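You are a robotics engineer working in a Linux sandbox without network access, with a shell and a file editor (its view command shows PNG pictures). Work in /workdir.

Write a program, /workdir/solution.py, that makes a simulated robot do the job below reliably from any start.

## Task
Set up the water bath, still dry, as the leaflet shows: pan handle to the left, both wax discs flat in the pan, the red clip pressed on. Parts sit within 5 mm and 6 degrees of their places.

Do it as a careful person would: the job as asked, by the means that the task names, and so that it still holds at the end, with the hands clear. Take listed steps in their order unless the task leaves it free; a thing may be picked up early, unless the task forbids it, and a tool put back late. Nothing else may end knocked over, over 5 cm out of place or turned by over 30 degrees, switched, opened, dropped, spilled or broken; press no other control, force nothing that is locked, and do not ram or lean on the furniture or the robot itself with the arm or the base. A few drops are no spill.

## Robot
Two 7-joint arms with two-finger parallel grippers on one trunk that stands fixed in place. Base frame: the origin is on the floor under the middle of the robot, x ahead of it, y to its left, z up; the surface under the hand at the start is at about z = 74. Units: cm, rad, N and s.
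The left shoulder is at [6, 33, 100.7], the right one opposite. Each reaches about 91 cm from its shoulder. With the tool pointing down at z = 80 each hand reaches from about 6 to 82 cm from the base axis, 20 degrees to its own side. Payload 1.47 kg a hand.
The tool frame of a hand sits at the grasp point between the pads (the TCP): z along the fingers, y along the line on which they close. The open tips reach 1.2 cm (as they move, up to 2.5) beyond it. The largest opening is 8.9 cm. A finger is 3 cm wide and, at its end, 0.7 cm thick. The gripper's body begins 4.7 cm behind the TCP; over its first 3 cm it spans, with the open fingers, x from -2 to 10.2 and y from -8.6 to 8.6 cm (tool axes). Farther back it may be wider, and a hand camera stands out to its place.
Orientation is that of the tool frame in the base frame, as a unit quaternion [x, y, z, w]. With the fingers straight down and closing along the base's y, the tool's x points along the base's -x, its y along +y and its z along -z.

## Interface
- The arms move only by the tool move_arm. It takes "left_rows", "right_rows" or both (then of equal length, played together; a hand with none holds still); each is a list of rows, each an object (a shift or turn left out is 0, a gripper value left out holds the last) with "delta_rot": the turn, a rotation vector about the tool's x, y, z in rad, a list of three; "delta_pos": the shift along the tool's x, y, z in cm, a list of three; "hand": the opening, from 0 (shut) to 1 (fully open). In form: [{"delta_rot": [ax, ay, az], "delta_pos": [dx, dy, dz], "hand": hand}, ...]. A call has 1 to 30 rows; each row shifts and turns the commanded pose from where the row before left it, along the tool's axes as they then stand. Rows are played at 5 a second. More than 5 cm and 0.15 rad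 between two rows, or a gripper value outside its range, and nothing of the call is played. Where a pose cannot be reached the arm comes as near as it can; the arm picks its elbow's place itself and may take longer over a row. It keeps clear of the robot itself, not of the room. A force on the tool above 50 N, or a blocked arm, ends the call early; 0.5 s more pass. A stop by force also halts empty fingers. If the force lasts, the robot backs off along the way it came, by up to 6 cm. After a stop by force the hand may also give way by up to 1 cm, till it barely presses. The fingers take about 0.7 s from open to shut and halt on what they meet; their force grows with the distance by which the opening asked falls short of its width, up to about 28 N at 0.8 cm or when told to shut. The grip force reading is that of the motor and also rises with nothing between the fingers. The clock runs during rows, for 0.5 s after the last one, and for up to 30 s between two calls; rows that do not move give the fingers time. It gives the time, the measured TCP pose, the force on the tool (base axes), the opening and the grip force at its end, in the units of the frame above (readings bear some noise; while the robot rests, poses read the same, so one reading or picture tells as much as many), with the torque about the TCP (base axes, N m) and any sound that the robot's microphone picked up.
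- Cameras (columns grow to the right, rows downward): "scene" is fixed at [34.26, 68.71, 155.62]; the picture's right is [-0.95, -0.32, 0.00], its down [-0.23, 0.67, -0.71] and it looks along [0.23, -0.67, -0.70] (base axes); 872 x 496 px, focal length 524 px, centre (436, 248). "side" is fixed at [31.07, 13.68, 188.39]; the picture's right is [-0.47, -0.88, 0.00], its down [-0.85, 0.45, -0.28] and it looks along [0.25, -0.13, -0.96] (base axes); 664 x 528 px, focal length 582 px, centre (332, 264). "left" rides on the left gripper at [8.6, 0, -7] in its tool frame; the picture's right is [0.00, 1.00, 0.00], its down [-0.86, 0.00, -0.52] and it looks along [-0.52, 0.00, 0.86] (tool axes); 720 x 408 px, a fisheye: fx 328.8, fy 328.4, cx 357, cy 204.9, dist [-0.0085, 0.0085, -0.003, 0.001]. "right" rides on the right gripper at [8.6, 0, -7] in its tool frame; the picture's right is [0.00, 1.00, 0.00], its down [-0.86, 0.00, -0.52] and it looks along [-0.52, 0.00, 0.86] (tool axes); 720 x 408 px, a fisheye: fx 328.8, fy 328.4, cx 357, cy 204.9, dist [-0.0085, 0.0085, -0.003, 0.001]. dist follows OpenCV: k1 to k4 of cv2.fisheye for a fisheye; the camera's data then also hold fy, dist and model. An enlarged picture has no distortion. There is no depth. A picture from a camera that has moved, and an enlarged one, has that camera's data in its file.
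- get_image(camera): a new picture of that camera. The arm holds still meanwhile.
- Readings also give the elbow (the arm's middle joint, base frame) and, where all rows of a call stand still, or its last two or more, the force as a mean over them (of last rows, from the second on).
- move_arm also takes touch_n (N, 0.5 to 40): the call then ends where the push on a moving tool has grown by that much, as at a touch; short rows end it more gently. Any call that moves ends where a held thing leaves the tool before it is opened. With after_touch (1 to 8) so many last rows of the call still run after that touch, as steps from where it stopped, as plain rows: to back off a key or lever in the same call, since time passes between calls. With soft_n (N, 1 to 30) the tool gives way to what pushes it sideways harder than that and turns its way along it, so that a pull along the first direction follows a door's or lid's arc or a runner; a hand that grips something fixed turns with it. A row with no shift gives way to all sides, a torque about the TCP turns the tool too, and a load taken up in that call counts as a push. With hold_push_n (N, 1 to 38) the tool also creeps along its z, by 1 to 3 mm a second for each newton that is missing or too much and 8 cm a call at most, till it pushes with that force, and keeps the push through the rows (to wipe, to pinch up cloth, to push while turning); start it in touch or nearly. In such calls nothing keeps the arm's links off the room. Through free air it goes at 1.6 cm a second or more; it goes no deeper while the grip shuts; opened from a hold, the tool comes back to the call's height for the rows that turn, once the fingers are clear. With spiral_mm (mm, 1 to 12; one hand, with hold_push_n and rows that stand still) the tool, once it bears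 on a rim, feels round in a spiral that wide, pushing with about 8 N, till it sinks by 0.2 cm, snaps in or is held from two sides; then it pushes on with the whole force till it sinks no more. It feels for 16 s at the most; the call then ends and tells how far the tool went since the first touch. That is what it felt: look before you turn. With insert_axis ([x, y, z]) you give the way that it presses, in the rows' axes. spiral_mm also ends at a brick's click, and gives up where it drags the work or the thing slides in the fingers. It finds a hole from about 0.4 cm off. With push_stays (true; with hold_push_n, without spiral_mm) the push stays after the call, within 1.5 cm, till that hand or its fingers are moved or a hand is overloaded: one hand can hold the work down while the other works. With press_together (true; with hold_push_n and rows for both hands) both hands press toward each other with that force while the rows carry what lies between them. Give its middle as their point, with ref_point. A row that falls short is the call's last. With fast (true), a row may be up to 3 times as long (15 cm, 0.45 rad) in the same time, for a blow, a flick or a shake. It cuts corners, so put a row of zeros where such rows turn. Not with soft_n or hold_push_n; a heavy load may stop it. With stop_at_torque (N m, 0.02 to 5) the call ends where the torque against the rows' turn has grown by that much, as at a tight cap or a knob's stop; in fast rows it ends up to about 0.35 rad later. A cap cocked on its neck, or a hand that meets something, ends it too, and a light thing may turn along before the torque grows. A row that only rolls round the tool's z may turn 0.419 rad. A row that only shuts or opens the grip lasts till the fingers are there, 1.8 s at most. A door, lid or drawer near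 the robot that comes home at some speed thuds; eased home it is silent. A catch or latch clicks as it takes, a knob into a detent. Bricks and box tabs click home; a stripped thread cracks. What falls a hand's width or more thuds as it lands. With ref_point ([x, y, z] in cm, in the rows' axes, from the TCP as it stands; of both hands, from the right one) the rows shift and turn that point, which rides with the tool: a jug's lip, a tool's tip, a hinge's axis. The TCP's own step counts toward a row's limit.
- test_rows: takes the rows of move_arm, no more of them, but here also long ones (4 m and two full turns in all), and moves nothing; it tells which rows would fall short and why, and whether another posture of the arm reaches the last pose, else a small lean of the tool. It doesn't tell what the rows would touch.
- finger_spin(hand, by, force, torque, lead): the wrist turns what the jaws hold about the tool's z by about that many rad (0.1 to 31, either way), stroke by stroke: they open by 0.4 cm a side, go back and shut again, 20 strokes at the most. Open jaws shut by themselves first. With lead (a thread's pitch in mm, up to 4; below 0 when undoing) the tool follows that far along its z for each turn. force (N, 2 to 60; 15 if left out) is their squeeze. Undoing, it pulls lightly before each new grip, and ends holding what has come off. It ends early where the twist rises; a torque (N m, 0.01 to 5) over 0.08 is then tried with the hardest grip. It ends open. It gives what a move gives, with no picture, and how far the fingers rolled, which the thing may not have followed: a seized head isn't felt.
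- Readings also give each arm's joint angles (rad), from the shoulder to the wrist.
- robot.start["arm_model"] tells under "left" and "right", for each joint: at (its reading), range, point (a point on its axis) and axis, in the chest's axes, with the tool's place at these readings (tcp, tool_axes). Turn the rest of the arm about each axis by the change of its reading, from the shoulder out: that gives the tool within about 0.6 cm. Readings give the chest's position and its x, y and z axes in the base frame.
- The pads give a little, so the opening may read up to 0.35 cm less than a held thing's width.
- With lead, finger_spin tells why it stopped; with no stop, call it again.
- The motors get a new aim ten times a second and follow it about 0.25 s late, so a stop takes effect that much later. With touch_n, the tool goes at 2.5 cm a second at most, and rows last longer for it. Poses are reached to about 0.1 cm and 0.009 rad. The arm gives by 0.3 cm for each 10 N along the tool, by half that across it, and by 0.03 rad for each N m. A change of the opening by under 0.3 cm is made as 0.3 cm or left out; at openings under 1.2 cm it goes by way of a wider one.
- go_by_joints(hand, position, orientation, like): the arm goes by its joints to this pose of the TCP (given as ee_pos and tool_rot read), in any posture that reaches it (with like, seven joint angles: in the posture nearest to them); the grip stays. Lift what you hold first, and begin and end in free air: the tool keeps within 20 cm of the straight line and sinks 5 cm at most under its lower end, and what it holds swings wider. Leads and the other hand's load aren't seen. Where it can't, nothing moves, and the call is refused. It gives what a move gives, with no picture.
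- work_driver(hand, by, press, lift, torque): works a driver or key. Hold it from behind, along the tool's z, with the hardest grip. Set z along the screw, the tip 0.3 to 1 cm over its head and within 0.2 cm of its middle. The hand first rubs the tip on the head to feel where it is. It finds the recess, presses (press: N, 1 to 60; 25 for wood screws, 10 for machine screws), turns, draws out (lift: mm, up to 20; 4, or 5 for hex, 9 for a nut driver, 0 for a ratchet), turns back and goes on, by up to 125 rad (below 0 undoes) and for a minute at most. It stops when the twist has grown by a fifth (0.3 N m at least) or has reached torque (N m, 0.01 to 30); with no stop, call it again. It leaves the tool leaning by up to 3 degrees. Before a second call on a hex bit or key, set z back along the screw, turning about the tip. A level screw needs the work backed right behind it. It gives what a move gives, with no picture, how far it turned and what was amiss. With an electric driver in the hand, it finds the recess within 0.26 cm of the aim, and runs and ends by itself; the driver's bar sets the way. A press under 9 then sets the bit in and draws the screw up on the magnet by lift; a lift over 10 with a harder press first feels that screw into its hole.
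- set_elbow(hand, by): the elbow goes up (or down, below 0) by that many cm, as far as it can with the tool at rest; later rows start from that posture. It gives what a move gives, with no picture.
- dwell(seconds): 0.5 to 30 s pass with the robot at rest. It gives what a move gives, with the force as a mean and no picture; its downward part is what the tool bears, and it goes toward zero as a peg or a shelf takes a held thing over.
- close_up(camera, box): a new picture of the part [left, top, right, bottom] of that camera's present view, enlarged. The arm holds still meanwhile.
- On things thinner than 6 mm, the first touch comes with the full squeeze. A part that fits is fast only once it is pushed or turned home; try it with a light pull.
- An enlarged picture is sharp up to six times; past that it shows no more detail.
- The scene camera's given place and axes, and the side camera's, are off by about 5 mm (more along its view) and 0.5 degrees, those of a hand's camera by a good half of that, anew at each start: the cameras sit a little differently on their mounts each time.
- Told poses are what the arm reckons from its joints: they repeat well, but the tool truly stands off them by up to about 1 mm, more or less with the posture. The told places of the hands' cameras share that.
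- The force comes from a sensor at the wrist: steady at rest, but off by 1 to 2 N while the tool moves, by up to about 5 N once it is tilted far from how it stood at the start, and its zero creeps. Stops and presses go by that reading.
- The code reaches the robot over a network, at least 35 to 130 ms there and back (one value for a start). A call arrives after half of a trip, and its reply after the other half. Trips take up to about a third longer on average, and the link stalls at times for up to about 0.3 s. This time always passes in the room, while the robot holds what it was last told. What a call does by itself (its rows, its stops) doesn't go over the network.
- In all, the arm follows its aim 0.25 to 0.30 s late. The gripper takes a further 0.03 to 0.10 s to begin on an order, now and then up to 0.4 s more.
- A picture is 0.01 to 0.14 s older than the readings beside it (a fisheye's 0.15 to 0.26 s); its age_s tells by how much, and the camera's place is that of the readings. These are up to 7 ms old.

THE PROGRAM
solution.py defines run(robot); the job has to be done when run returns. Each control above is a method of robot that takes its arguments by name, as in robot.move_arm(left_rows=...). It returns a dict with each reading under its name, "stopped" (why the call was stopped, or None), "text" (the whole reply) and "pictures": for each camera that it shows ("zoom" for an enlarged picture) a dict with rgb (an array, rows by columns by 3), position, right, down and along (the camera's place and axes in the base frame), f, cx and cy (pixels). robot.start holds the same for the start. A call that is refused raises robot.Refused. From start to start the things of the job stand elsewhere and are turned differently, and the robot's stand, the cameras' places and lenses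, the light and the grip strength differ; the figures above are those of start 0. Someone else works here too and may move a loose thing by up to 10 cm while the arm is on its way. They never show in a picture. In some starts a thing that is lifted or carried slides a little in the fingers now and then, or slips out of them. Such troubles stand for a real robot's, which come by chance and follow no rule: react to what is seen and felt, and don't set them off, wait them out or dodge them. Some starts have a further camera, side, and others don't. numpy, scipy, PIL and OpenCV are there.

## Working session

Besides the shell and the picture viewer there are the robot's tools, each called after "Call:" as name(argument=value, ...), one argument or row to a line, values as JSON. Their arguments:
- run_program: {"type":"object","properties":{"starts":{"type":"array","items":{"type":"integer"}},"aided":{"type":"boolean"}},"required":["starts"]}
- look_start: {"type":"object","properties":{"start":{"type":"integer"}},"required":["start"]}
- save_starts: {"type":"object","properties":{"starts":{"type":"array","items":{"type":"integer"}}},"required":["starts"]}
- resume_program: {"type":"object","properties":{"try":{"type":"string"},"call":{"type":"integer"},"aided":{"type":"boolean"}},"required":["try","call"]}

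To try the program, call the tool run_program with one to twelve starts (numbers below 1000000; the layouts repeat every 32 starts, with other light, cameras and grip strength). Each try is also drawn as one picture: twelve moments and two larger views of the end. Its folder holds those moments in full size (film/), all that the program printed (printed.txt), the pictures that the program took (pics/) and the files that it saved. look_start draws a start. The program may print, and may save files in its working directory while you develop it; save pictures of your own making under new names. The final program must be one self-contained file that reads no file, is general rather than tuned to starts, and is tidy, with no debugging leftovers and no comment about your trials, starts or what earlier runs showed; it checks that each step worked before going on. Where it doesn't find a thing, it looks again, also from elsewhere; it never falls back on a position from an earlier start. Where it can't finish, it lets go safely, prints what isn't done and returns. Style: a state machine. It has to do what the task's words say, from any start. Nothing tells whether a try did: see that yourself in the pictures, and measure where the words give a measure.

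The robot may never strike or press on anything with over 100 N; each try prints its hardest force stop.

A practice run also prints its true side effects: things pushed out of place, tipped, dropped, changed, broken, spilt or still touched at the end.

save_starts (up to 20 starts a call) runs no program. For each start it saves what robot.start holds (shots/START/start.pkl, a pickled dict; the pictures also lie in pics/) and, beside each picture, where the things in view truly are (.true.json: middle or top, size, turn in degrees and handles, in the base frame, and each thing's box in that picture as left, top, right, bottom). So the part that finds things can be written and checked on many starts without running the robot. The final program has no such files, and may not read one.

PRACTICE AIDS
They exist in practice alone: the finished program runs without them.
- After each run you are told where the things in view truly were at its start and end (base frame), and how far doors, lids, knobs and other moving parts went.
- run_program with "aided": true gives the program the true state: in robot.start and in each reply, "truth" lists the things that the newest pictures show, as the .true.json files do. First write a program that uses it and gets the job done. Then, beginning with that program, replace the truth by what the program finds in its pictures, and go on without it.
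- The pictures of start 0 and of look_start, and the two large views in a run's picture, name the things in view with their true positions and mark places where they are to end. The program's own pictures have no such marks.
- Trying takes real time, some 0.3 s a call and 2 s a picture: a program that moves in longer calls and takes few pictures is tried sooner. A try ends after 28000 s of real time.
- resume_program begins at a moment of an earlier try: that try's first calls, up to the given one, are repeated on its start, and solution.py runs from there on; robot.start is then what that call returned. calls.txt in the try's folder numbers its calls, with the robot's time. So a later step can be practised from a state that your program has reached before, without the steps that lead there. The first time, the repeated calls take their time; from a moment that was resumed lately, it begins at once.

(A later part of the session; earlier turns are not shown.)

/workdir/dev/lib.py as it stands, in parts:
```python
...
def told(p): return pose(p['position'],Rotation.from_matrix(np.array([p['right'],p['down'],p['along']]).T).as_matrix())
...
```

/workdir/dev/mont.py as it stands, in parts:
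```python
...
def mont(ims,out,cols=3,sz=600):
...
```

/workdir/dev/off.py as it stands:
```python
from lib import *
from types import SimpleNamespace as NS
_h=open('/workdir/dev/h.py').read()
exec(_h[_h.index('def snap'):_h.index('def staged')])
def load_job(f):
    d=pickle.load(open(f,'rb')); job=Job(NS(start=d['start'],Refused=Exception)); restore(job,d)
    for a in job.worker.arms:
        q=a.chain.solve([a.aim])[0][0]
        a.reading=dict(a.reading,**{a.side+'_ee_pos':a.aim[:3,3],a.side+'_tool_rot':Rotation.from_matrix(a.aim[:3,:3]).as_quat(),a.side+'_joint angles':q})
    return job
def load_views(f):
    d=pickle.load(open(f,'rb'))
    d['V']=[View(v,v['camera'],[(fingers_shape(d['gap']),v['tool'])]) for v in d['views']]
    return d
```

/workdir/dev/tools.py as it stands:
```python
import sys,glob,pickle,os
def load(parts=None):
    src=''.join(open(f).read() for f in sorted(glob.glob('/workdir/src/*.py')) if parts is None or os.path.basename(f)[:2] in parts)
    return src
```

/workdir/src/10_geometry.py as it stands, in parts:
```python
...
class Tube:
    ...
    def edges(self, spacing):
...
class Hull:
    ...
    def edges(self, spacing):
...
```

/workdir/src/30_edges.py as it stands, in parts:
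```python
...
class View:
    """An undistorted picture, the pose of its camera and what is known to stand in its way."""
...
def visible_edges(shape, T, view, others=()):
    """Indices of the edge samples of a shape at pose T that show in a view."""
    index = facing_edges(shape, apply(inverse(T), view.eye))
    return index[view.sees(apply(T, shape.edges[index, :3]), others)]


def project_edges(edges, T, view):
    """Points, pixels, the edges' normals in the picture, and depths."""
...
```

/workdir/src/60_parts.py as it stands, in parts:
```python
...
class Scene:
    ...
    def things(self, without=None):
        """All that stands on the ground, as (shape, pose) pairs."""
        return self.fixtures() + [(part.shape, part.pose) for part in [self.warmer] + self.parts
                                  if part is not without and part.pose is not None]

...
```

```bash
cd /workdir && for s in 9 11 18 19; do echo "=== $s"; grep -n -B8 -A3 "held thing left" runs/039_start$s/dev.txt | cut -c1-260; done
```

```text
=== 9
66-  err [-0.13  0.08  0.07] [0.17 0.14]
67-#187 t342 w379 cpu40 CHOOSE trivet
68-#187 t342 w379 cpu40 CHECK collar
69-  #196 inspect collar 0.81 [0.8  0.82] 553 d [ 0.02 -0.02 -0.07 -0.   -0.    0.03] at [ 71.92 -30.06  75.47] tilt 0.0 hd 1.0
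70-#196 t364 w394 cpu41 PLAN collar
71-  plan True 0.0 r w3.49 g5.1 c0.0 sl0 at[ 71.82 -24.21  78.12] cam1 -> r w3.49 g4.2 c0.0 sl0 at[57.11  2.97 89.04] cam90
72-#196 t364 w395 cpu41 PICK collar
73-  #200 glance collar 0.74 [0.74] 245 d [-0.04  0.   -0.    0.   -0.    0.07] at [ 71.88 -30.06  75.47] tilt 0.0 hd 1.0
74:   #205 move_arm stop: stopped in row 6 (right hand): the held thing left the tool; the commanded pose is now the measured one [] [ 0.6 -0.1  0. ]
75:  !! Trouble('the right arm stopped in row 6 (right hand): the held thing left the tool; the commanded pose is now the measured one') [(array([ 0.08,  0.82,  0.07,  1.24, -0.06,  1.08,  0.14]), array([ 71.79, -24.22,  82.62]))]
76-#205 t382 w408 cpu41 RECOVER collar
77-#207 t385 w411 cpu41 SURVEY collar
78-  leaf True cal [(np.True_, array([-0.11,  0.06,  0.55,  0.  , -0.47, -0.24])), (np.True_, array([ 0.15,  0.15,  0.49, -0.22,  0.02, -0.01]))] []
--
160-  #421 inspect pan 0.73 [0.71 0.75] 1014 d [-0.03  0.01 -0.08 -0.    0.   -0.01] at [63.02  3.1  83.21] tilt 0.0 hd -90.3
161-  #428 inspect clip 0.87 [0.89 0.86] 361 d [-0.01 -0.07  0.01 -2.53  0.31  0.24] at [ 64.41 -10.47  76.  ] tilt 2.5 hd -89.9
162-#428 t780 w748 cpu74 PLAN clip
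163-  plan True 3.2 r w2.36 g4.0 c0.9 sl57 at[ 64.43 -11.96  79.11] cam90 -> r w2.36 g3.1 c1.1 sl60 at[62.99 -2.2  94.9 ] cam90
164-#428 t780 w748 cpu74 PICK clip
165-  #433 glance clip 0.86 [0.86] 184 d [ 0.03 -0.02 -0.   -0.   -0.    0.13] at [ 64.44 -10.49  76.  ] tilt 2.5 hd -89.8
166-  #440 measure_grip clip 0.78 [0.78] 127 d [  1.3   -0.02   0.38  -0.35 -25.4   -0.54] at [ 64.39 -17.32  80.61] tilt 22.9 hd -89.9
167-#440 t804 w768 cpu75 CARRY clip
168:   #441 move_arm stop: stopped in row 6 (right hand): the held thing left the tool; the commanded pose is now the measured one ['heard: thud'] [ 0.3 -0.6  0. ]
169:  !! Trouble('the right arm stopped in row 6 (right hand): the held thing left the tool; the commanded pose is now the measured one') [(array([ 0.  ,  0.51,  0.29,  1.57,  0.63,  1.04, -1.66]), array([63.34, -6.18, 94.91]))]
170-#441 t806 w771 cpu75 RECOVER clip
171-#443 t809 w773 cpu75 SURVEY clip
172-  leaf True cal [(np.True_, array([-0.11,  0.06,  0.55,  0.  , -0.47, -0.24])), (np.True_, array([ 0.15,  0.15,  0.49, -0.22,  0.02, -0.01]))] []
=== 11
68-  err [0.06 0.08 0.06] [0.11 0.3 ]
69-#179 t328 w390 cpu41 CHOOSE trivet
70-#179 t328 w390 cpu41 CHECK collar
71-  #188 inspect collar 0.77 [0.77 0.78] 550 d [ 0.06  0.02  0.07 -0.   -0.   -0.26] at [ 72.35 -28.45  75.4 ] tilt 0.0 hd 4.0
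72-#188 t350 w407 cpu42 PLAN collar
73-  plan True 0.0 r w3.49 g5.1 c0.0 sl0 at[ 71.94 -22.61  78.04] cam4 -> r w3.49 g4.2 c0.0 sl0 at[57.11  2.94 89.02] cam90
74-#188 t350 w407 cpu42 PICK collar
75-  #192 glance collar 0.66 [0.66] 243 d [-0.07  0.02 -0.    0.   -0.    0.02] at [ 72.28 -28.42  75.4 ] tilt 0.0 hd 4.0
76:   #197 move_arm stop: stopped in row 6 (right hand): the held thing left the tool; the commanded pose is now the measured one [] [ 0.1 -0.5 -0.1]
77:  !! Trouble('the right arm stopped in row 6 (right hand): the held thing left the tool; the commanded pose is now the measured one') [(array([ 0.1 ,  0.83,  0.08,  1.23, -0.07,  1.07,  0.12]), array([ 71.85, -22.63,  82.46]))]
78-#197 t367 w421 cpu43 RECOVER collar
79-#199 t371 w423 cpu43 SURVEY collar
80-  leaf True cal [(np.True_, array([-0.07,  0.18,  0.17,  0.01,  0.14, -0.13])), (np.True_, array([-0.3 ,  0.05, -0.12,  0.15, -0.06,  0.1 ]))] []
=== 18
48-  err [0.05 0.12 0.08] [0.15 0.13]
49-#134 t248 w281 cpu26 CHOOSE trivet
50-#134 t248 w281 cpu26 CHECK collar
51-  #143 inspect collar 0.86 [0.81 0.91] 537 d [-0.05 -0.05  0.14  0.   -0.   -0.04] at [ 69.04 -37.53  75.34] tilt 0.0 hd 108.5
52-#143 t269 w296 cpu26 PLAN collar
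53-  plan True 0.0 r w3.49 g5.1 c0.0 sl0 at[ 67.18 -31.99  77.98] cam19 -> r w3.49 g4.2 c0.0 sl0 at[63.05 -1.14 88.97] cam-0
54-#143 t269 w296 cpu27 PICK collar
55-  #146 glance collar 0.8 [0.8] 231 d [-0.05  0.01 -0.    0.   -0.   -0.09] at [ 68.98 -37.52  75.34] tilt 0.0 hd 108.4
56:   #151 move_arm stop: stopped in row 6 (right hand): the held thing left the tool; the commanded pose is now the measured one [] [-0.1 -0.2 -0.3]
57:  !! Trouble('the right arm stopped in row 6 (right hand): the held thing left the tool; the commanded pose is now the measured one') [(array([-0.05,  0.63,  0.08,  1.59, -0.05,  0.92, -0.28]), array([ 67.09, -32.01,  82.07]))]
58-#151 t285 w309 cpu27 RECOVER collar
59-#153 t289 w311 cpu27 SURVEY collar
60-  leaf True cal [(np.True_, array([ 0.22,  0.3 , -0.26,  0.02,  0.15,  0.06])), (np.True_, array([ 0.13, -0.26,  0.08,  0.04,  0.04,  0.06]))] []
--
134-#342 t643 w638 cpu65 CHOOSE upper wax disc
135-#342 t643 w638 cpu65 CHECK clip
136-  #348 inspect pan 0.77 [0.79 0.74] 987 d [ 0.04  0.03 -0.03  0.    0.   -0.05] at [63.18 -7.07 83.13] tilt 0.0 hd -89.6
137-  #354 inspect clip 0.82 [0.83 0.81] 410 d [ 0.03 -0.09  0.08 -0.   -0.    0.17] at [ 54.73 -18.62  75.39] tilt 0.0 hd 68.2
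138-#354 t667 w656 cpu67 PLAN clip
139-  plan True 0.4 r w2.36 g4.0 c0.2 sl10 at[ 55.16 -17.53  78.64] cam-112 -> r w2.36 g3.1 c0.0 sl10 at[ 63.22 -11.93  95.04] cam90
140-#354 t667 w656 cpu67 PICK clip
141-  #357 glance clip 0.83 [0.83] 205 d [-0.02  0.   -0.   -0.    0.   -0.08] at [ 54.71 -18.62  75.39] tilt 0.0 hd 68.2
142:   #362 move_arm stop: stopped in row 6 (right hand): the held thing left the tool; the commanded pose is now the measured one [] [-0.2 -0.1  0.1]
143:  !! Trouble('the right arm stopped in row 6 (right hand): the held thing left the tool; the commanded pose is now the measured one') [(array([ 0.41,  0.27, -0.16,  2.15,  0.31,  0.64,  1.96]), array([ 54.89, -18.32,  83.23]))]
144-#362 t684 w667 cpu67 RECOVER clip
145-#364 t688 w669 cpu67 SURVEY clip
146-  leaf True cal [(np.True_, array([ 0.22,  0.3 , -0.26,  0.02,  0.15,  0.06])), (np.True_, array([ 0.13, -0.26,  0.08,  0.04,  0.04,  0.06]))] []
--
152-#405 t758 w730 cpu86 CHECK clip
153-  #413 inspect clip 0.84 [0.81 0.87] 402 d [ 0.04 -0.05 -0.04  1.24 -1.41  0.05] at [ 54.94 -18.23  75.26] tilt 28.1 hd 68.2
154-#413 t779 w742 cpu87 PLAN clip
155-  plan True 0.4 r w2.36 g4.0 c0.4 sl28 at[ 54.72 -18.78  78.4 ] cam68 -> r w2.36 g3.1 c0.0 sl0 at[ 63.17 -11.6   94.83] cam-90
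156-#413 t779 w742 cpu87 PICK clip
157-  #416 glance clip 0.83 [0.83] 184 d [-0.02 -0.02 -0.    0.    0.   -0.01] at [ 54.92 -18.25  75.26] tilt 28.1 hd 68.2
158-  #423 measure_grip clip 0.87 [0.87] 136 d [ 0.15  0.01 -0.1   0.28  0.27 -0.18] at [ 53.91 -21.01  80.35] tilt 28.0 hd 68.1
159-#423 t797 w756 cpu88 CARRY clip
160:   #424 move_arm stop: stopped in row 4 (right hand): the held thing left the tool; the commanded pose is now the measured one [] [0.3 0.5 0.3]
161:  !! Trouble('the right arm stopped in row 4 (right hand): the held thing left the tool; the commanded pose is now the measured one') [(array([ 0.28,  0.19, -0.16,  2.23,  0.8 ,  0.68, -1.42]), array([ 54.76, -20.31,  85.32]))]
162-#424 t799 w759 cpu88 RECOVER clip
163-#426 t803 w761 cpu88 SURVEY clip
164-  leaf True cal [(np.True_, array([ 0.22,  0.3 , -0.26,  0.02,  0.15,  0.06])), (np.True_, array([ 0.13, -0.26,  0.08,  0.04,  0.04,  0.06]))] []
--
192-#566 t1066 w989 cpu153 CHECK clip
193-  #573 inspect clip 0.77 [0.76 0.78] 404 d [ 0.03 -0.08  0.23  0.47 -1.07 -0.73] at [ 52.55 -20.4   76.59] tilt 90.2 hd 114.2
194-#573 t1082 w999 cpu154 PLAN clip
195-  plan False 1.9 l w3.28 g4.9 c0.5 sl45 at[ 49.9  -21.59  78.29] cam24 -> l w3.28 g4.0 c0.4 sl45 at[ 52.28 -22.97  78.2 ] cam180
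196-#573 t1082 w1001 cpu156 PICK clip
197-  #577 glance clip 0.81 [0.81] 209 d [-0.04  0.09 -0.    0.    0.    0.59] at [ 52.51 -20.31  76.59] tilt 90.2 hd 114.8
198-  #584 measure_grip clip 0.89 [0.89] 135 d [ 0.19 -0.04 -0.23 -1.38  0.3  -1.22] at [ 48.66 -21.97  80.59] tilt 90.0 hd 114.8
199-#584 t1106 w1018 cpu156 SET_DOWN clip
200:   #585 move_arm stop: stopped in row 3 (left hand): the held thing left the tool; the commanded pose is now the measured one [] [ 1.  -0.6  0.3]
201:  !! Trouble('the left arm stopped in row 3 (left hand): the held thing left the tool; the commanded pose is now the measured one') [(array([ 0.97,  1.02,  0.39,  1.09, -1.16,  1.38,  1.89]), array([ 46.18, -23.31,  82.6 ]))]
202-#585 t1108 w1020 cpu157 RECOVER clip
203-#587 t1112 w1022 cpu157 SURVEY clip
204-  leaf True cal [(np.True_, array([ 0.22,  0.3 , -0.26,  0.02,  0.15,  0.06])), (np.True_, array([ 0.13, -0.26,  0.08,  0.04,  0.04,  0.06]))] []
=== 19
83-#214 t411 w459 cpu56 CHECK collar
84-  #221 inspect collar 0.87 [0.9  0.84] 543 d [-0.11 -0.02  0.04  0.    0.    0.03] at [ 75.05 -27.11  75.27] tilt 0.0 hd 85.1
85-#221 t427 w469 cpu57 PLAN collar
86-  plan True 0.0 r w3.49 g5.1 c0.0 sl0 at[ 69.29 -28.13  77.91] cam-80 -> r w3.49 g4.2 c0.0 sl0 at[62.38 -3.45 88.95] cam-75
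87-#221 t427 w469 cpu57 PICK collar
88-  #224 glance collar 0.83 [0.83] 240 d [-0.03  0.05  0.    0.   -0.    0.11] at [ 75.02 -27.06  75.27] tilt 0.0 hd 85.2
89-  #231 measure_grip collar 0.82 [0.82] 210 d [ 0.01 -0.01  0.01 -0.07 -0.21  0.26] at [ 75.04 -26.99  79.76] tilt 0.0 hd 85.2
90-#231 t440 w481 cpu58 CARRY collar
91:   #232 move_arm stop: stopped in row 7 (right hand): the held thing left the tool; the commanded pose is now the measured one [] [ 0.5 -0.1  0. ]
92:  !! Trouble('the right arm stopped in row 7 (right hand): the held thing left the tool; the commanded pose is now the measured one') [(array([ 0.39,  0.58, -0.21,  1.44,  0.12,  1.13,  1.52]), array([ 66.51, -18.57,  90.27]))]
93-#232 t443 w484 cpu58 RECOVER collar
94-#234 t447 w487 cpu58 SURVEY collar
95-  leaf True cal [(np.True_, array([-0.06,  0.08,  0.08,  0.08, -0.02,  0.19])), (np.True_, array([ 0.19,  0.12, -0.42, -0.1 , -0.1 , -0.2 ]))] []
--
115-  err [-0.14  0.08  0.12] [0.2  0.18]
116-#303 t559 w588 cpu69 CHOOSE collar
117-#303 t559 w588 cpu69 CHECK pan
118-  #309 inspect pan 0.71 [0.68 0.74] 1007 d [-0.03  0.01  0.09 -0.05  0.06 -0.16] at [ 59.41 -27.55  77.25] tilt 33.0 hd -86.4
119-#309 t570 w595 cpu70 PLAN pan
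120-  plan True 0.5 r w0.6 g2.2 c0.3 sl31 at[ 55.31 -26.18  85.41] cam-35 -> r w0.6 g1.3 c0.2 sl4 at[65.09 -4.86 91.35] cam-45
121-#309 t570 w596 cpu71 PICK pan
122-  #312 glance pan 0.77 [0.77] 536 d [-0.01 -0.02  0.   -0.   -0.    0.2 ] at [ 59.4  -27.57  77.25] tilt 33.0 hd -86.2
123:   #317 move_arm stop: stopped in row 8 (right hand): the held thing left the tool; the commanded pose is now the measured one [] [ 1.2 -0.9  0. ]
124:  !! Trouble('the right arm stopped in row 8 (right hand): the held thing left the tool; the commanded pose is now the measured one') [(array([ 0.52,  0.11, -0.09,  2.12, -0.65,  1.  ,  1.47]), array([ 53.75, -22.65,  91.93]))]
125-#317 t585 w607 cpu71 RECOVER pan
126-#319 t587 w609 cpu71 SURVEY pan
127-  !! Trouble('the right hand finds no free way') [(array([ 0.52,  0.12, -0.09,  2.11, -0.65,  1.01,  1.47]), array([ 53.76, -22.64,  91.94]))]
```

View /workdir/runs/039_start9/film.png

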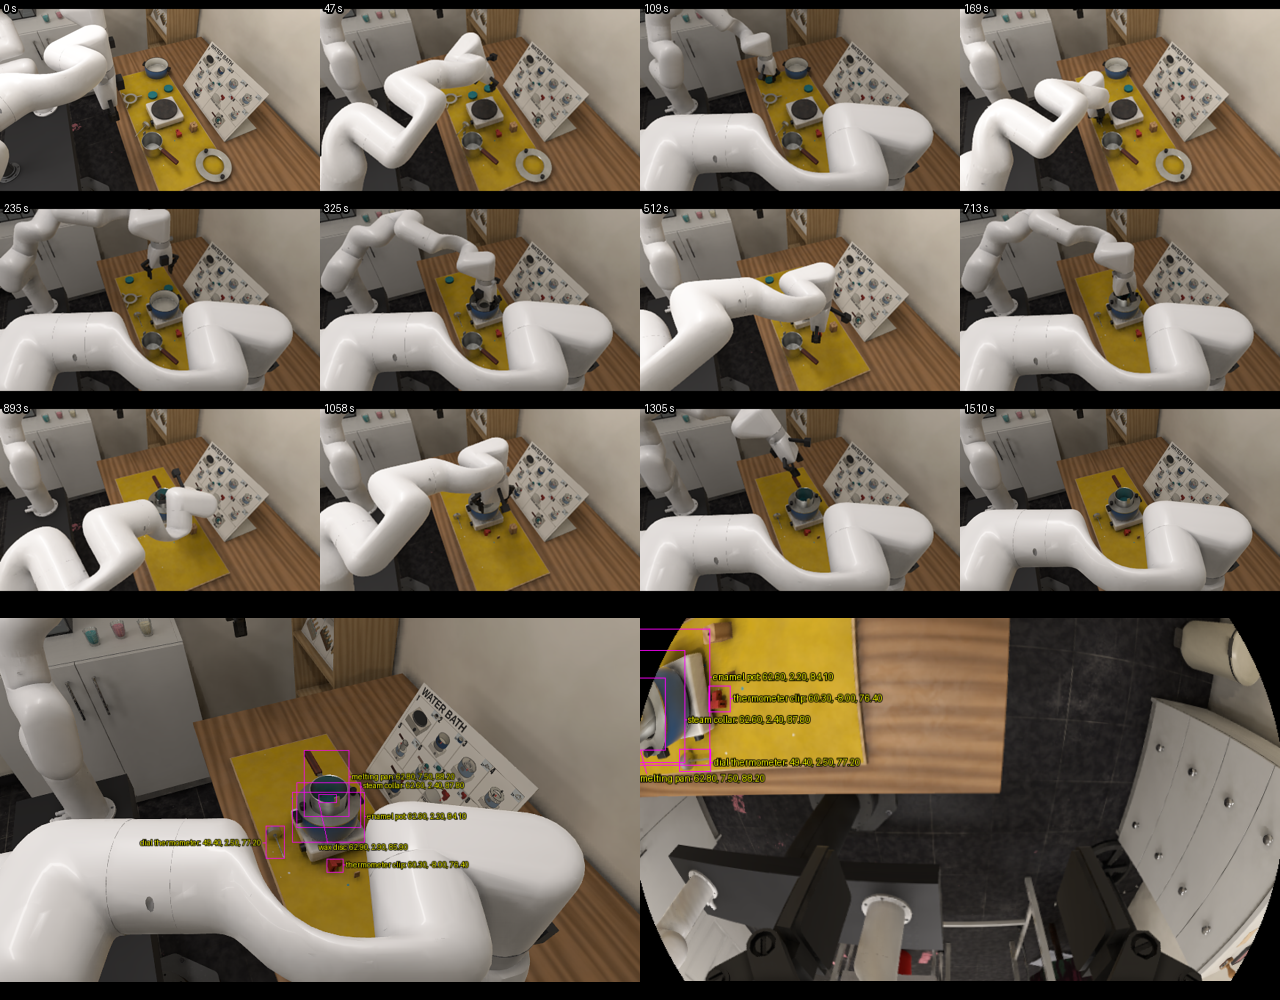

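```bash
cd /workdir && sed -n 170,235p runs/039_start9/dev.txt | cut -c1-220
```

```text
#441 t806 w771 cpu75 RECOVER clip
#443 t809 w773 cpu75 SURVEY clip
  leaf True cal [(np.True_, array([-0.11,  0.06,  0.55,  0.  , -0.47, -0.24])), (np.True_, array([ 0.15,  0.15,  0.49, -0.22,  0.02, -0.01]))] []
#482 t874 w833 cpu96 REVIEW clip
  #489 inspect collar 0.86 [0.9  0.82] 336 d [-0.49 -0.67 -0.02 -0.   -0.   -0.39] at [62.5   2.46 86.49] tilt 0.0 hd -90.6
  #497 inspect pan 0.76 [0.76 0.76] 946 d [-0.56 -0.69  0.06  0.   -0.   -0.49] at [62.46  2.41 83.27] tilt 0.0 hd -90.8
  #503 inspect upper wax disc 0.7 [0.67 0.73] 245 d [-0.53 -0.72  0.18 -0.    0.    0.  ] at [62.58  2.39 85.34] tilt 0.0 hd -90.1
#503 t914 w862 cpu99 CHOOSE clip
#503 t914 w862 cpu99 ADJUST collar
#503 t914 w864 cpu100 CHOOSE collar
#503 t914 w864 cpu100 ADJUST pan
  #508 glance pan 0.71 [0.71] 446 d [ 0.08 -0.12 -0.    0.    0.    0.  ] at [62.54  2.3  83.27] tilt 0.0 hd -90.8
#513 t940 w887 cpu101 PLACE pan
  #516 measure_grip pan 0.79 [0.79] 328 d [ 0.06 -0.12 -0.16  0.09  0.14 -0.9 ] at [62.33  2.24 84.05] tilt 0.1 hd -91.8
   #517 move_arm stop: stopped in row 14 (left hand): touch [] [-1.  -0.9 -1.8]
#520 t950 w908 cpu102 REVIEW pan
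  #527 inspect collar 0.85 [0.85 0.84] 331 d [ 0.12  0.04 -0.07  0.    0.    0.23] at [62.62  2.5  86.42] tilt 0.0 hd -90.4
  #534 inspect pan 0.78 [0.78 0.78] 1016 d [-0.06  0.    0.   -0.31  0.02  0.07] at [62.74  2.76 83.19] tilt 0.0 hd -90.0
  #540 inspect upper wax disc 0.86 [0.87 0.85] 238 d [-0.14 -0.   -0.12 -0.3   0.02  0.  ] at [62.79  2.72 85.13] tilt 0.0 hd -89.3
#540 t986 w936 cpu106 CHOOSE pan
#540 t986 w936 cpu106 NUDGE upper wax disc
   #543 move_arm stop: stopped in row 7 (left hand): touch [] [-0.7  0.1  1. ]
#547 t998 w953 cpu106 CHECK upper wax disc
  #555 inspect upper wax disc 0.84 [0.87 0.81] 242 d [-0.01 -0.04  0.03 -0.    0.    0.  ] at [62.88  2.9  85.17] tilt 0.0 hd -89.3
  err [-0.04  0.03  0.02] [0.05 0.  ]
#555 t1010 w963 cpu107 CHOOSE upper wax disc
#555 t1010 w963 cpu107 CHECK clip
  #564 inspect clip 0.82 [0.82 0.81] 384 d [ 0.02 -0.01 -0.01 -0.92  2.49 -0.09] at [60.12 -8.97 76.61] tilt 90.4 hd 175.3
#564 t1031 w976 cpu108 PLAN clip
  !! Trouble('the clip cannot be grasped where it lies') [(array([ 0.38,  0.43, -0.01,  1.66,  0.  ,  1.05,  1.94]), array([ 60.27, -11.65,  90.1 ]))]
#564 t1031 w1003 cpu132 RECOVER clip
#565 t1058 w1015 cpu132 SURVEY clip
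  leaf True cal [(np.True_, array([-0.11,  0.06,  0.55,  0.  , -0.47, -0.24])), (np.True_, array([ 0.15,  0.15,  0.49, -0.22,  0.02, -0.01]))] []
#584 t1083 w1032 cpu134 REVIEW clip
  #590 inspect collar 0.82 [0.83 0.82] 331 d [ 0.01  0.    0.    0.   -0.   -0.01] at [62.63  2.51 86.42] tilt 0.0 hd -90.4
  #597 inspect pan 0.81 [0.81 0.8 ] 1020 d [ 0.01 -0.    0.01  0.   -0.   -0.01] at [62.75  2.76 83.2 ] tilt 0.0 hd -90.0
  #603 inspect upper wax disc 0.84 [0.87 0.81] 243 d [ 0.01  0.01  0.01 -0.    0.   -0.  ] at [62.89  2.91 85.18] tilt 0.0 hd -89.3
#603 t1122 w1057 cpu137 CHOOSE clip
#603 t1122 w1058 cpu138 CHECK clip
  #612 inspect clip 0.82 [0.83 0.81] 384 d [ 0.   -0.05 -0.04 -1.62  2.24  0.3 ] at [60.12 -8.98 76.61] tilt 90.3 hd 175.4
#612 t1144 w1069 cpu139 PLAN clip
  !! Trouble('the clip cannot be grasped where it lies') [(array([ 0.49,  0.44, -0.13,  1.65,  0.07,  1.06,  1.9 ]), array([ 60.26, -11.51,  90.18]))]
#612 t1144 w1091 cpu160 RECOVER clip
#613 t1168 w1100 cpu160 SURVEY clip
  leaf True cal [(np.True_, array([-0.11,  0.06,  0.55,  0.  , -0.47, -0.24])), (np.True_, array([ 0.15,  0.15,  0.49, -0.22,  0.02, -0.01]))] []
#632 t1193 w1117 cpu162 REVIEW clip
  #638 inspect collar 0.81 [0.84 0.77] 331 d [-0.    0.    0.01  0.    0.    0.02] at [62.63  2.51 86.43] tilt 0.0 hd -90.4
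  #645 inspect pan 0.76 [0.76 0.77] 1020 d [ 0.02  0.   -0.03 -0.    0.    0.01] at [62.77  2.76 83.17] tilt 0.0 hd -90.0
  #651 inspect upper wax disc 0.85 [0.87 0.83] 241 d [-0.01 -0.01 -0.02  0.   -0.    0.  ] at [62.89  2.9  85.16] tilt 0.0 hd -89.3
#651 t1232 w1143 cpu165 CHOOSE clip
#651 t1232 w1143 cpu165 CHECK clip
  #660 inspect clip 0.83 [0.84 0.82] 384 d [-0.01 -0.04 -0.04 -1.05  2.64 -0.09] at [60.12 -8.97 76.62] tilt 90.4 hd 175.3
#660 t1255 w1155 cpu166 PLAN clip
  !! Trouble('the clip cannot be grasped where it lies') [(array([ 0.59,  0.45, -0.26,  1.65,  0.13,  1.06,  1.86]), array([ 60.2 , -11.51,  90.17]))]
#660 t1255 w1178 cpu188 RECOVER clip
#661 t1281 w1188 cpu189 SURVEY clip
  leaf True cal [(np.True_, array([-0.11,  0.06,  0.55,  0.  , -0.47, -0.24])), (np.True_, array([ 0.15,  0.15,  0.49, -0.22,  0.02, -0.01]))] []
#681 t1309 w1207 cpu190 REVIEW clip
  #687 inspect collar 0.81 [0.83 0.78] 334 d [ 0.01 -0.01 -0.01 -0.    0.    0.04] at [62.64  2.5  86.42] tilt 0.0 hd -90.3
  #694 inspect pan 0.8 [0.81 0.79] 1020 d [-0.01  0.01  0.01  0.   -0.   -0.02] at [62.76  2.78 83.18] tilt 0.0 hd -90.0
  #700 inspect upper wax disc 0.82 [0.85 0.8 ] 243 d [-0.    0.02  0.03 -0.    0.   -0.  ] at [62.88  2.92 85.18] tilt 0.0 hd -89.3
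#700 t1348 w1231 cpu193 CHOOSE clip
#700 t1348 w1231 cpu194 CHECK clip
  #709 inspect clip 0.83 [0.85 0.81] 384 d [-0.01 -0.05 -0.07 -0.97  2.22  0.17] at [60.11 -8.98 76.58] tilt 90.4 hd 175.4
#709 t1369 w1243 cpu194 PLAN clip
  !! Trouble('the clip cannot be grasped where it lies') [(array([ 0.39,  0.43, -0.01,  1.66, -0.  ,  1.05,  1.95]), array([ 60.18, -11.56,  90.1 ]))]
```

```bash
cd /workdir && awk '$1>=420 && $1<=490 && $1!="miss" {print $1,$2,"p",$3,$4,$5,"q",$6,$7,$8,$9,"j",$10,$11,$12,$13,$14,$15,$16,"el",$17,$18,$19,"gap",$20,"F",$21,$22,$23}' runs/039_start9/joints.txt; sed -n 425,484p runs/039_start9/calls.txt | cut -c1-150
```

```text
422 left p 55.8 50.07 111.14 q 1.0 0.001 0.0 -0.002 j -0.182 0.194 -0.171 1.393 0.03 1.559 -0.349 el 16.4 35.79 128.5 gap 8.87 F -0.8 -0.1 0.4
423 right p 63.42 -12.14 85.23 q 0.855 0.494 0.135 -0.078 j 0.014 0.476 0.314 1.859 0.129 0.604 -0.866 el 23.81 -31.1 124.5 gap 8.87 F 0.6 -0.8 -0.2
426 right p 64.33 -11.06 85.44 q 0.708 -0.706 0.0 0.0 j 0.578 0.646 -0.286 1.489 0.197 1.035 1.813 el 24.98 -22.4 121.11 gap 8.87 F 1.0 -0.5 0.1
429 right p 64.49 -18.82 84.07 q 0.716 0.54 0.239 -0.372 j -0.483 0.784 0.565 1.623 0.618 1.035 -1.707 el 28.4 -41.6 118.29 gap 3.91 F 0.6 -0.9 0.4
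430 right p 64.5 -19.5 83.98 q 0.621 0.618 0.339 -0.342 j -0.592 0.817 0.66 1.677 0.66 0.983 -2.08 el 27.89 -43.81 117.69 gap 3.91 F 0.7 -0.8 0.0
434 right p 64.5 -19.68 83.96 q 0.62 0.62 0.337 -0.343 j -0.319 0.728 0.298 1.642 0.913 1.134 -2.208 el 28.49 -38.8 119.21 gap 3.91 F 0.4 -0.8 0.1
435 right p 64.43 -12.63 79.53 q 0.619 0.621 0.336 -0.344 j -0.223 0.82 0.347 1.642 0.967 0.977 -2.232 el 30.61 -36.7 117.1 gap 3.91 F 0.6 -1.2 0.1
436 right p 64.44 -12.05 79.18 q 0.619 0.621 0.336 -0.344 j -0.215 0.831 0.353 1.639 0.972 0.963 -2.232 el 30.8 -36.5 116.8 gap 3.91 F 0.5 -1.0 0.3
437 right p 64.47 -12.07 79.19 q 0.62 0.62 0.337 -0.343 j -0.215 0.831 0.353 1.639 0.972 0.963 -2.234 el 30.8 -36.5 116.8 gap 2.39 F 1.6 -0.9 0.6
438 right p 64.53 -19.63 84.0 q 0.618 0.621 0.338 -0.342 j -0.332 0.73 0.314 1.644 0.904 1.127 -2.21 el 28.51 -39.0 119.2 gap 2.39 F 0.2 -1.1 0.1
441 right p 63.34 -6.18 94.91 q 0.66 0.672 0.222 -0.253 j 0.002 0.506 0.291 1.574 0.632 1.044 -1.656 el 24.59 -31.51 123.89 gap 1.31 F 0.3 -0.6 0.0
442 right p 63.33 -6.2 94.91 q 0.66 0.672 0.222 -0.253 j 0.002 0.506 0.291 1.576 0.632 1.042 -1.656 el 24.59 -31.51 123.89 gap 1.31 F 0.3 -1.0 0.0
443 right p 63.32 -6.21 99.91 q 0.66 0.672 0.222 -0.253 j -0.003 0.463 0.291 1.503 0.609 1.138 -1.585 el 23.59 -31.6 124.7 gap 1.31 F 0.4 -1.1 -0.4
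444 right p 61.09 -40.03 114.97 q 0.982 -0.001 0.19 -0.001 j -0.122 -0.023 -0.024 1.676 0.061 1.112 -0.162 el 10.5 -33.69 130.11 gap 8.87 F 0.2 -0.3 -0.1
447 right p 60.93 -12.96 114.94 q 0.981 -0.001 0.193 0.0 j 0.169 0.099 0.253 1.531 -0.195 1.162 0.464 el 13.61 -30.42 129.4 gap 8.87 F 0.4 -0.5 -0.1
450 right p 56.13 -50.02 111.28 q 1.0 0.003 0.0 0.001 j -0.251 0.204 -0.091 1.372 0.017 1.566 -0.344 el 16.61 -36.2 128.29 gap 8.87 F 0.6 -0.3 -0.4
451 left p 61.02 39.98 114.96 q 0.982 0.001 0.187 -0.001 j -0.066 -0.021 -0.077 1.67 0.052 1.119 -0.155 el 10.59 33.71 130.1 gap 8.87 F -0.7 0.0 -0.2
454 left p 60.94 13.04 115.01 q 0.982 0.001 0.19 0.001 j 0.213 0.101 0.202 1.522 -0.183 1.171 0.454 el 13.71 30.3 129.28 gap 8.87 F -0.6 0.4 0.2
457 left p 60.63 4.91 106.98 q 0.932 -0.252 0.252 0.064 j 0.215 0.089 0.264 1.848 -0.003 0.682 -0.056 el 13.18 30.0 129.41 gap 8.87 F -0.7 0.2 0.2
460 left p 53.01 8.5 103.31 q 0.892 -0.239 0.37 0.1 j 0.291 -0.232 0.22 2.452 0.37 0.136 -0.344 el 4.01 32.43 130.39 gap 8.87 F -0.8 0.3 -0.1
463 left p 53.9 47.99 115.89 q 0.899 -0.417 0.118 0.055 j -0.058 0.054 -0.384 1.47 0.274 1.555 -1.306 el 12.3 35.29 129.7 gap 8.87 F -1.0 0.1 0.4
466 left p 64.03 23.98 112.08 q 0.747 -0.628 0.167 0.139 j 0.096 0.326 -0.152 1.26 0.483 1.506 -1.463 el 20.3 32.4 126.81 gap 8.87 F -0.7 0.0 -0.1
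469 left p 57.04 9.06 113.95 q 0.952 -0.167 0.254 0.047 j 0.457 -0.096 -0.003 1.855 -0.066 0.864 0.138 el 8.2 31.92 130.4 gap 8.87 F -1.0 0.5 0.5
472 left p 55.93 49.95 111.15 q 1.0 0.002 0.0 0.0 j 0.012 0.208 -0.401 1.388 0.082 1.562 -0.379 el 16.79 34.91 128.4 gap 8.87 F -0.5 -0.4 0.5
473 left p 56.01 50.03 111.02 q 1.0 0.003 0.001 -0.002 j -0.314 0.195 -0.016 1.389 0.0 1.555 -0.325 el 16.29 36.4 128.41 gap 8.87 F -0.8 0.0 0.2
474 right p 54.09 -48.03 115.86 q 0.898 0.421 0.117 -0.055 j -0.358 0.059 -0.068 1.459 0.253 1.555 -1.297 el 12.39 -35.8 129.61 gap 8.87 F 0.2 -0.7 -0.4
477 right p 63.97 -24.0 112.0 q 0.748 0.627 0.166 -0.139 j -0.133 0.321 0.15 1.276 0.384 1.471 -1.408 el 20.07 -34.11 126.89 gap 8.87 F 0.5 -0.6 -0.5
480 right p 56.97 -9.0 114.0 q 0.951 0.168 0.255 -0.046 j 0.175 -0.101 0.267 1.857 -0.026 0.86 0.11 el 7.79 -31.31 130.41 gap 8.87 F 0.8 -0.7 -0.3
483 right p 62.8 2.78 102.62 q 0.856 0.494 0.135 -0.077 j 0.248 0.497 0.37 1.326 -0.033 1.068 -0.483 el 23.3 -26.71 124.11 gap 8.87 F 0.2 -0.7 -1.0
486 right p 63.02 -5.82 99.73 q 0.63 0.632 0.318 -0.32 j -0.408 0.517 0.742 1.669 0.712 0.963 -1.737 el 23.79 -36.8 124.19 gap 8.87 F 0.2 -0.9 0.1
490 right p 63.06 -2.71 104.15 q 0.63 0.63 0.32 -0.322 j -0.241 0.457 0.597 1.578 0.78 1.03 -1.669 el 23.1 -34.2 125.1 gap 8.87 F 0.1 -1.6 0.6
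425 773.6 s close_up
426 779.0 s move_arm
427 780.1 s dwell
428 780.2 s close_up
429 787.7 s move_arm
430 788.9 s move_arm
431 790.1 s set_elbow
432 791.2 s dwell
433 791.3 s close_up
434 792.2 s move_arm
435 797.0 s move_arm
436 799.0 s move_arm
437 800.2 s move_arm
438 802.9 s move_arm
439 804.0 s dwell
440 804.0 s close_up
441 806.5 s move_arm
442 807.3 s move_arm
443 809.1 s move_arm
444 813.5 s move_arm
445 814.6 s dwell
446 814.7 s close_up
447 817.4 s move_arm
448 818.5 s dwell
449 818.6 s close_up
450 821.9 s move_arm
451 823.4 s move_arm
452 824.5 s dwell
453 824.6 s close_up
454 827.1 s move_arm
455 828.2 s dwell
456 828.2 s close_up
457 830.5 s move_arm
458 831.6 s dwell
459 831.7 s close_up
460 833.5 s move_arm
461 834.6 s dwell
462 834.8 s close_up
463 847.9 s move_arm
464 849.0 s dwell
465 849.1 s close_up
466 851.8 s move_arm
467 852.9 s dwell
468 853.0 s close_up
469 856.3 s move_arm
470 857.4 s dwell
471 857.5 s close_up
472 861.0 s move_arm
473 862.3 s go_by_joints
474 864.5 s move_arm
475 865.6 s dwell
476 866.0 s close_up
477 868.6 s move_arm
478 869.7 s dwell
479 869.8 s close_up
480 873.1 s move_arm
481 874.2 s dwell
482 874.3 s close_up
483 886.9 s move_arm
484 888.0 s dwell
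```

```bash
cd /workdir && ls runs/039_start9/pics | sed -n 1,400p | tr '\n' ' ' | cut -c1-3000; ls runs/039_start9/film; cat dev/lib.py | head -60; cat dev/mont.py
```

```text
000_left.json 000_left.png 000_right.json 000_right.png 000_scene.json 000_scene.png 000_side.json 000_side.png 007_zoom.json 007_zoom.png 011_zoom.json 011_zoom.png 014_zoom.json 014_zoom.png 018_zoom.json 018_zoom.png 024_zoom.json 024_zoom.png 027_zoom.json 027_zoom.png 031_zoom.json 031_zoom.png 034_zoom.json 034_zoom.png 039_zoom.json 039_zoom.png 044_zoom.json 044_zoom.png 050_zoom.json 050_zoom.png 054_zoom.json 054_zoom.png 058_zoom.json 058_zoom.png 066_zoom.json 066_zoom.png 079_zoom.json 079_zoom.png 084_zoom.json 084_zoom.png 091_zoom.json 091_zoom.png 099_zoom.json 099_zoom.png 111_zoom.json 111_zoom.png 117_zoom.json 117_zoom.png 122_zoom.json 122_zoom.png 130_zoom.json 130_zoom.png 134_zoom.json 134_zoom.png 136_zoom.json 136_zoom.png 141_zoom.json 141_zoom.png 150_zoom.json 150_zoom.png 154_zoom.json 154_zoom.png 158_zoom.json 158_zoom.png 166_zoom.json 166_zoom.png 174_zoom.json 174_zoom.png 180_zoom.json 180_zoom.png 183_zoom.json 183_zoom.png 187_zoom.json 187_zoom.png 190_zoom.json 190_zoom.png 197_zoom.json 197_zoom.png 201_zoom.json 201_zoom.png 203_zoom.json 203_zoom.png 209_zoom.json 209_zoom.png 215_zoom.json 215_zoom.png 219_zoom.json 219_zoom.png 225_zoom.json 225_zoom.png 229_zoom.json 229_zoom.png 234_zoom.json 234_zoom.png 244_zoom.json 244_zoom.png 248_zoom.json 248_zoom.png 252_zoom.json 252_zoom.png 255_zoom.json 255_zoom.png 258_zoom.json 258_zoom.png 261_zoom.json 261_zoom.png 265_zoom.json 265_zoom.png 270_zoom.json 270_zoom.png 274_zoom.json 274_zoom.png 279_zoom.json 279_zoom.png 284_zoom.json 284_zoom.png 289_zoom.json 289_zoom.png 292_zoom.json 292_zoom.png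 299_zoom.json 299_zoom.png 302_zoom.json 302_zoom.png 305_zoom.json 305_zoom.png 309_zoom.json 309_zoom.png 316_zoom.json 316_zoom.png 319_zoom.json 319_zoom.png 323_zoom.json 323_zoom.png 326_zoom.json 326_zoom.png 329_zoom.json 329_zoom.png 336_zoom.json 336_zoom.png 341_zoom.json 341_zoom.png 343_zoom.json 343_zoom.png 348_zoom.json 348_zoom.png 357_zoom.json 357_zoom.png 361_zoom.json 361_zoom.png 366_zoom.json 366_zoom.png 369_zoom.json 369_zoom.png 373_zoom.json 373_zoom.png 380_zoom.json 380_zoom.png 384_zoom.json 384_zoom.png 386_zoom.json 386_zoom.png 394_zoom.json 394_zoom.png 397_zoom.json 397_zoom.png 400_zoom.json 400_zoom.png 403_zoom.json 403_zoom.png 406_zoom.json 406_zoom.png 414_zoom.json 414_zoom.png 417_zoom.json 417_zoom.png 419_zoom.json 419_zoom.png 426_zoom.json 426_zoom.png 430_zoom.json 430_zoom.png 441_zoom.json 441_zoom.png 445_zoom.json 445_zoom.png 455_zoom.json 455_zoom.png 459_zoom.json 459_zoom.png 464_zoom.json 464_zoom.png 468_zoom.json 468_zoom.png 472_zoom.json 472_zoom.png 475_zoom.json 475_zoom.png 480_zoom.json 480_zoom.png 488_zoom.json 488_zoom.png 494_zoom.json 494_zoom.png 497_zoom.json 497_zoom.png 501_zoom.json 501_zoom.png 504_zoom.json 504_zoom.png 507_zoom.json 507_zoom.png 510_zoom.json 510_zoom.png 514_zoom.json 514_zoom.png 517_zoom.json 517_zoom.png 520_zoom.json 520_zoom.png 525_zoom.json 525_zoom.png
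00_0s.png
01_47s.png
02_109s.png
03_169s.png
04_235s.png
05_325s.png
06_512s.png
07_713s.png
08_893s.png
09_1058s.png
10_1305s.png
11_1510s.png
import sys; sys.path.insert(0,'/workdir/dev')
from tools import *
from mont import mont
import time,json
exec(load())
np.set_printoptions(precision=3,suppress=True,linewidth=170)
def told(p): return pose(p['position'],Rotation.from_matrix(np.array([p['right'],p['down'],p['along']]).T).as_matrix())
def mkview(e,err=None):
    T=told(e['pic']); return View(e['pic'],T@(np.eye(4) if err is None else err[e['cam']]),[(fingers_shape(e['state'][e['cam']+'_finger_gap']),T@inverse(CAMERA_MOUNT))])
def overlay(v,items,others=(),crop=True,out=600,pad=30):
    px=[]
    for sh,T in items:
        i=visible_edges(sh,T,v,others); px.append(project_edges(sh.edges[i],T,v)[1])
    px=np.vstack(px)
    lo,hi=(px.min(0)-pad,px.max(0)+pad) if crop and len(px) else (np.zeros(2),v.size)
    k=out/max(hi-lo); M=np.array([[k,0,-k*lo[0]],[0,k,-k*lo[1]]])
    im=cv2.warpAffine(v.rgb,M,(out,out),flags=cv2.INTER_CUBIC); im=np.clip(im*1.3,0,255).astype(np.uint8)
    for u in (px-lo)*k: cv2.circle(im,(int(u[0]*16),int(u[1]*16)),16,(0,255,0),-1,cv2.LINE_AA,4)
    return im
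def vec(T): return np.r_[T[:3,3],rotvec(T[:3,:3])/DEG]
def calib(e):
    v=mkview(e); sh,T=v.covers.pop(); 
    f=fit_shape(sh,T,[v],blur=(.3,.2,.1,.05,.03,.02,.015),hold=np.diag([10,10,10,4e4,4e4,4e4]))
    return inverse(v.camera)@T@inverse(f.pose)@v.camera,f
def survey(k,run='008'):
    log=pickle.load(open(f'/workdir/runs/{run}_start{k}/log.pkl','rb'))
    err={e['cam']:calib(e)[0] for e in log if e['tag']=='fingers'}
    truth={(t['name'],tuple(t['centre'])):t for e in log for t in e['truth'] or []}
    tr={}
    for (n,c),t in truth.items():
        if not any(np.linalg.norm(np.subtract(c,u['centre']))<1 for u in tr.get(n,[])): tr.setdefault(n,[]).append(t)
    return [mkview(e,err) for e in log if e['tag']=='survey'],[mkview(e,err) for e in log if e['tag']=='leaflet'],tr
import pickle,sys,numpy as np,cv2
def mont(ims,out,cols=3,sz=600):
    L=[]
    for t,im in ims:
        h,w=im.shape[:2]; k=sz/max(h,w)
        im=cv2.resize(im,(int(w*k),int(h*k)),interpolation=cv2.INTER_AREA)[:,:,::-1]
        c=np.zeros((sz,sz,3),np.uint8); c[:im.shape[0],:im.shape[1]]=im
        cv2.putText(c,str(t),(5,20),0,0.6,(255,255,255),2);L.append(c)
    while len(L)%cols: L.append(L[0]*0)
    cv2.imwrite(out,np.vstack([np.hstack(L[i:i+cols]) for i in range(0,len(L),cols)]))
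if __name__=='__main__':
    log=pickle.load(open(sys.argv[1],'rb'))
    for tag in set(e['tag'] for e in log):
        mont([(i,e['pic']['rgb']) for i,e in enumerate(log) if e['tag']==tag][:6],f'tmp/m_{tag}.png')
```

```bash
cd /workdir && python3 - <<'E'
import sys; sys.path.insert(0,'dev')
from off import *
import glob
# list the pictures with their camera positions
for f in sorted(glob.glob('runs/039_start9/pics/*_zoom.json')):
    n=int(f.split('/')[-1][:3]); 
    if n>=500:
        j=json.load(open(f)); print(n,np.round(j['position'],1),end=' | ')
E
ls runs/039_start9/v4[2-9]*
```

```text
501 [ 66.4  40.  124.7] | 504 [ 66.3  13.1 124.8] | 507 [ 64.    2.9 117.4] | 510 [ 54.    8.  114.4] | 514 [ 58.1  43.  125. ] | 517 [ 64.8  19.3 122.2] | 520 [ 60.8   7.7 124.4] | 525 [ 58.3 -42.9 125. ] | 528 [ 64.8 -19.2 122.1] | 531 [ 60.7  -7.6 124.5] | 534 [ 65.8   8.1 112.1] | 539 [ 63.   -6.3 110.9] | 543 [ 63.   -3.3 115.2] | 547 [ 53.3  13.7 115.2] | 550 [ 68.6   3.2 109.8] | 553 [ 53.7   3.1 108.6] | 558 [ 62.1  -7.5 104.5] | 567 [62.5 -7.5 99.5] | 575 [ 62.4  -3.1 112.1] | 578 [ 62.4  15.4 109.2] | 581 [ 68.5   4.3 116.7] | 585 [ 49.7   0.1 113.3] | 588 [ 62.9  -2.8 109.9] | 591 [ 62.9  12.2 108.6] | 603 [ 67.7   5.7 109.8] | 607 [ 54.6  -1.8 108.5] | 612 [ 66.3  -4.1 107.9] | 616 [ 60.2 -20.2  97.2] | 621 [ 66.2 -40.  124.9] | 624 [ 66.2 -13.  124.8] | 628 [ 66.3  40.  124.8] | 631 [ 66.4  13.  124.8] | 634 [ 64.    2.9 117.4] | 637 [ 54.    7.9 114.4] | 640 [ 62.6  -3.1 112.1] | 643 [ 62.6  15.4 109.1] | 646 [ 68.6   4.2 116.6] | 650 [ 49.6   0.2 113.3] | 654 [ 67.8   5.6 109.8] | 657 [ 54.7  -1.7 108.6] | 662 [ 66.4  -4.1 107.8] | 666 [ 60.3 -20.1  97.3] | 670 [ 66.2 -40.  124.7] | 674 [ 66.3 -12.8 124.8] | 678 [ 66.4  40.  124.8] | 681 [ 66.2  13.1 124.9] | 684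 [ 64.    3.  117.5] | 687 [ 54.1   7.9 114.4] | 690 [ 62.5  -3.1 112.2] | 693 [ 62.7  15.5 109. ] | 696 [ 68.5   4.3 116.7] | 700 [ 49.7   0.1 113.3] | 703 [ 67.8   5.8 109.8] | 706 [ 54.7  -1.8 108.6] | 712 [ 66.6  -4.2 107.8] | 716 [ 60.2 -20.1  97.3] | 720 [ 66.3 -40.  124.9] | 723 [ 66.3 -13.  124.8] | 728 [ 66.4  40.1 124.8] | 731 [ 66.2  13.1 124.8] | 734 [ 63.9   2.9 117.4] | 738 [ 54.1   7.9 114.4] | 741 [ 62.6  -3.  112.2] | 744 [ 62.6  15.4 109.1] | 747 [ 68.5   4.4 116.7] | 751 [ 49.8   0.1 113.2] | 754 [ 67.7   5.6 109.7] | 757 [ 54.6  -1.8 108.6] | 762 [ 66.5  -4.2 107.8] | 766 [ 60.1 -20.1  97.2] | 771 [ 66.5 -39.9 124.8] | 774 [ 66.4 -13.  124.8] | 778 [ 66.4  40.1 124.8] | 781 [ 66.3  13.  124.7] | 784 [ 64.    3.2 117.5] | 787 [ 54.1   7.8 114.4] | 790 [ 62.6  -3.1 112. ] | 793 [ 62.6  15.4 109.1] | 796 [ 68.5   4.3 116.7] | 800 [ 49.7   0.2 113.2] | 803 [ 67.7   5.8 109.9] | 806 [ 54.7  -1.7 108.6] | 812 [ 66.5  -4.1 107.9] | 816 [ 60.1 -20.2  97.1] | runs/039_start9/v421_insp_pan.jpg
runs/039_start9/v428_insp_clip.jpg
runs/039_start9/v433_glan_clip.jpg
runs/039_start9/v440_meas_clip.jpg
runs/039_start9/v489_insp_colla.jpg
runs/039_start9/v497_insp_pan.jpg
```

```bash
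cd /workdir && cat > dev/ov.py <<'E'
# ov.py RUNDIR STATE.pkl n1 n2 ... : overlay the whole believed scene on run pictures
import sys; sys.path.insert(0,'/workdir/dev')
from off import *
from PIL import Image
d=sys.argv[1]; job=load_job(d+'/'+sys.argv[2]); ims=[]
for n in sys.argv[3:]:
    j=json.load(open(f'{d}/pics/{int(n):03d}_zoom.json')); j['rgb']=np.array(Image.open(f'{d}/pics/{int(n):03d}_zoom.png').convert('RGB'))
    T=told(j); arm=min(job.worker.arms,key=lambda a:0)
    v=View(j,T); th=job.scene.things()
    px=[]
    for sh,P in th:
        i=visible_edges(sh,P,v,[t for t in th if t[1] is not P or t[0] is not sh]); px.append(project_edges(sh.edges[i],P,v)[1])
    im=np.clip(v.rgb*1.3,0,255).astype(np.uint8).copy()
    for u in np.vstack(px): cv2.circle(im,(int(u[0]*16),int(u[1]*16)),20,(0,255,0),-1,cv2.LINE_AA,4)
    ims.append((f'{n} {T[:3,3].round(0)}',im))
mont(ims,'/workdir/tmp/ov.png',cols=3,sz=520)
E
ls runs/039_start9/pics/*_zoom.json | awk -F/ '{print substr($4,1,3)}' | awk '$1>455 && $1<500' | tr '\n' ' '; python3 dev/ov.py runs/039_start9 s428_PICK.pkl 464 468 472 475 480 488 494 497 507
```

```text
459 464 468 472 475 480 488 494 497 
```

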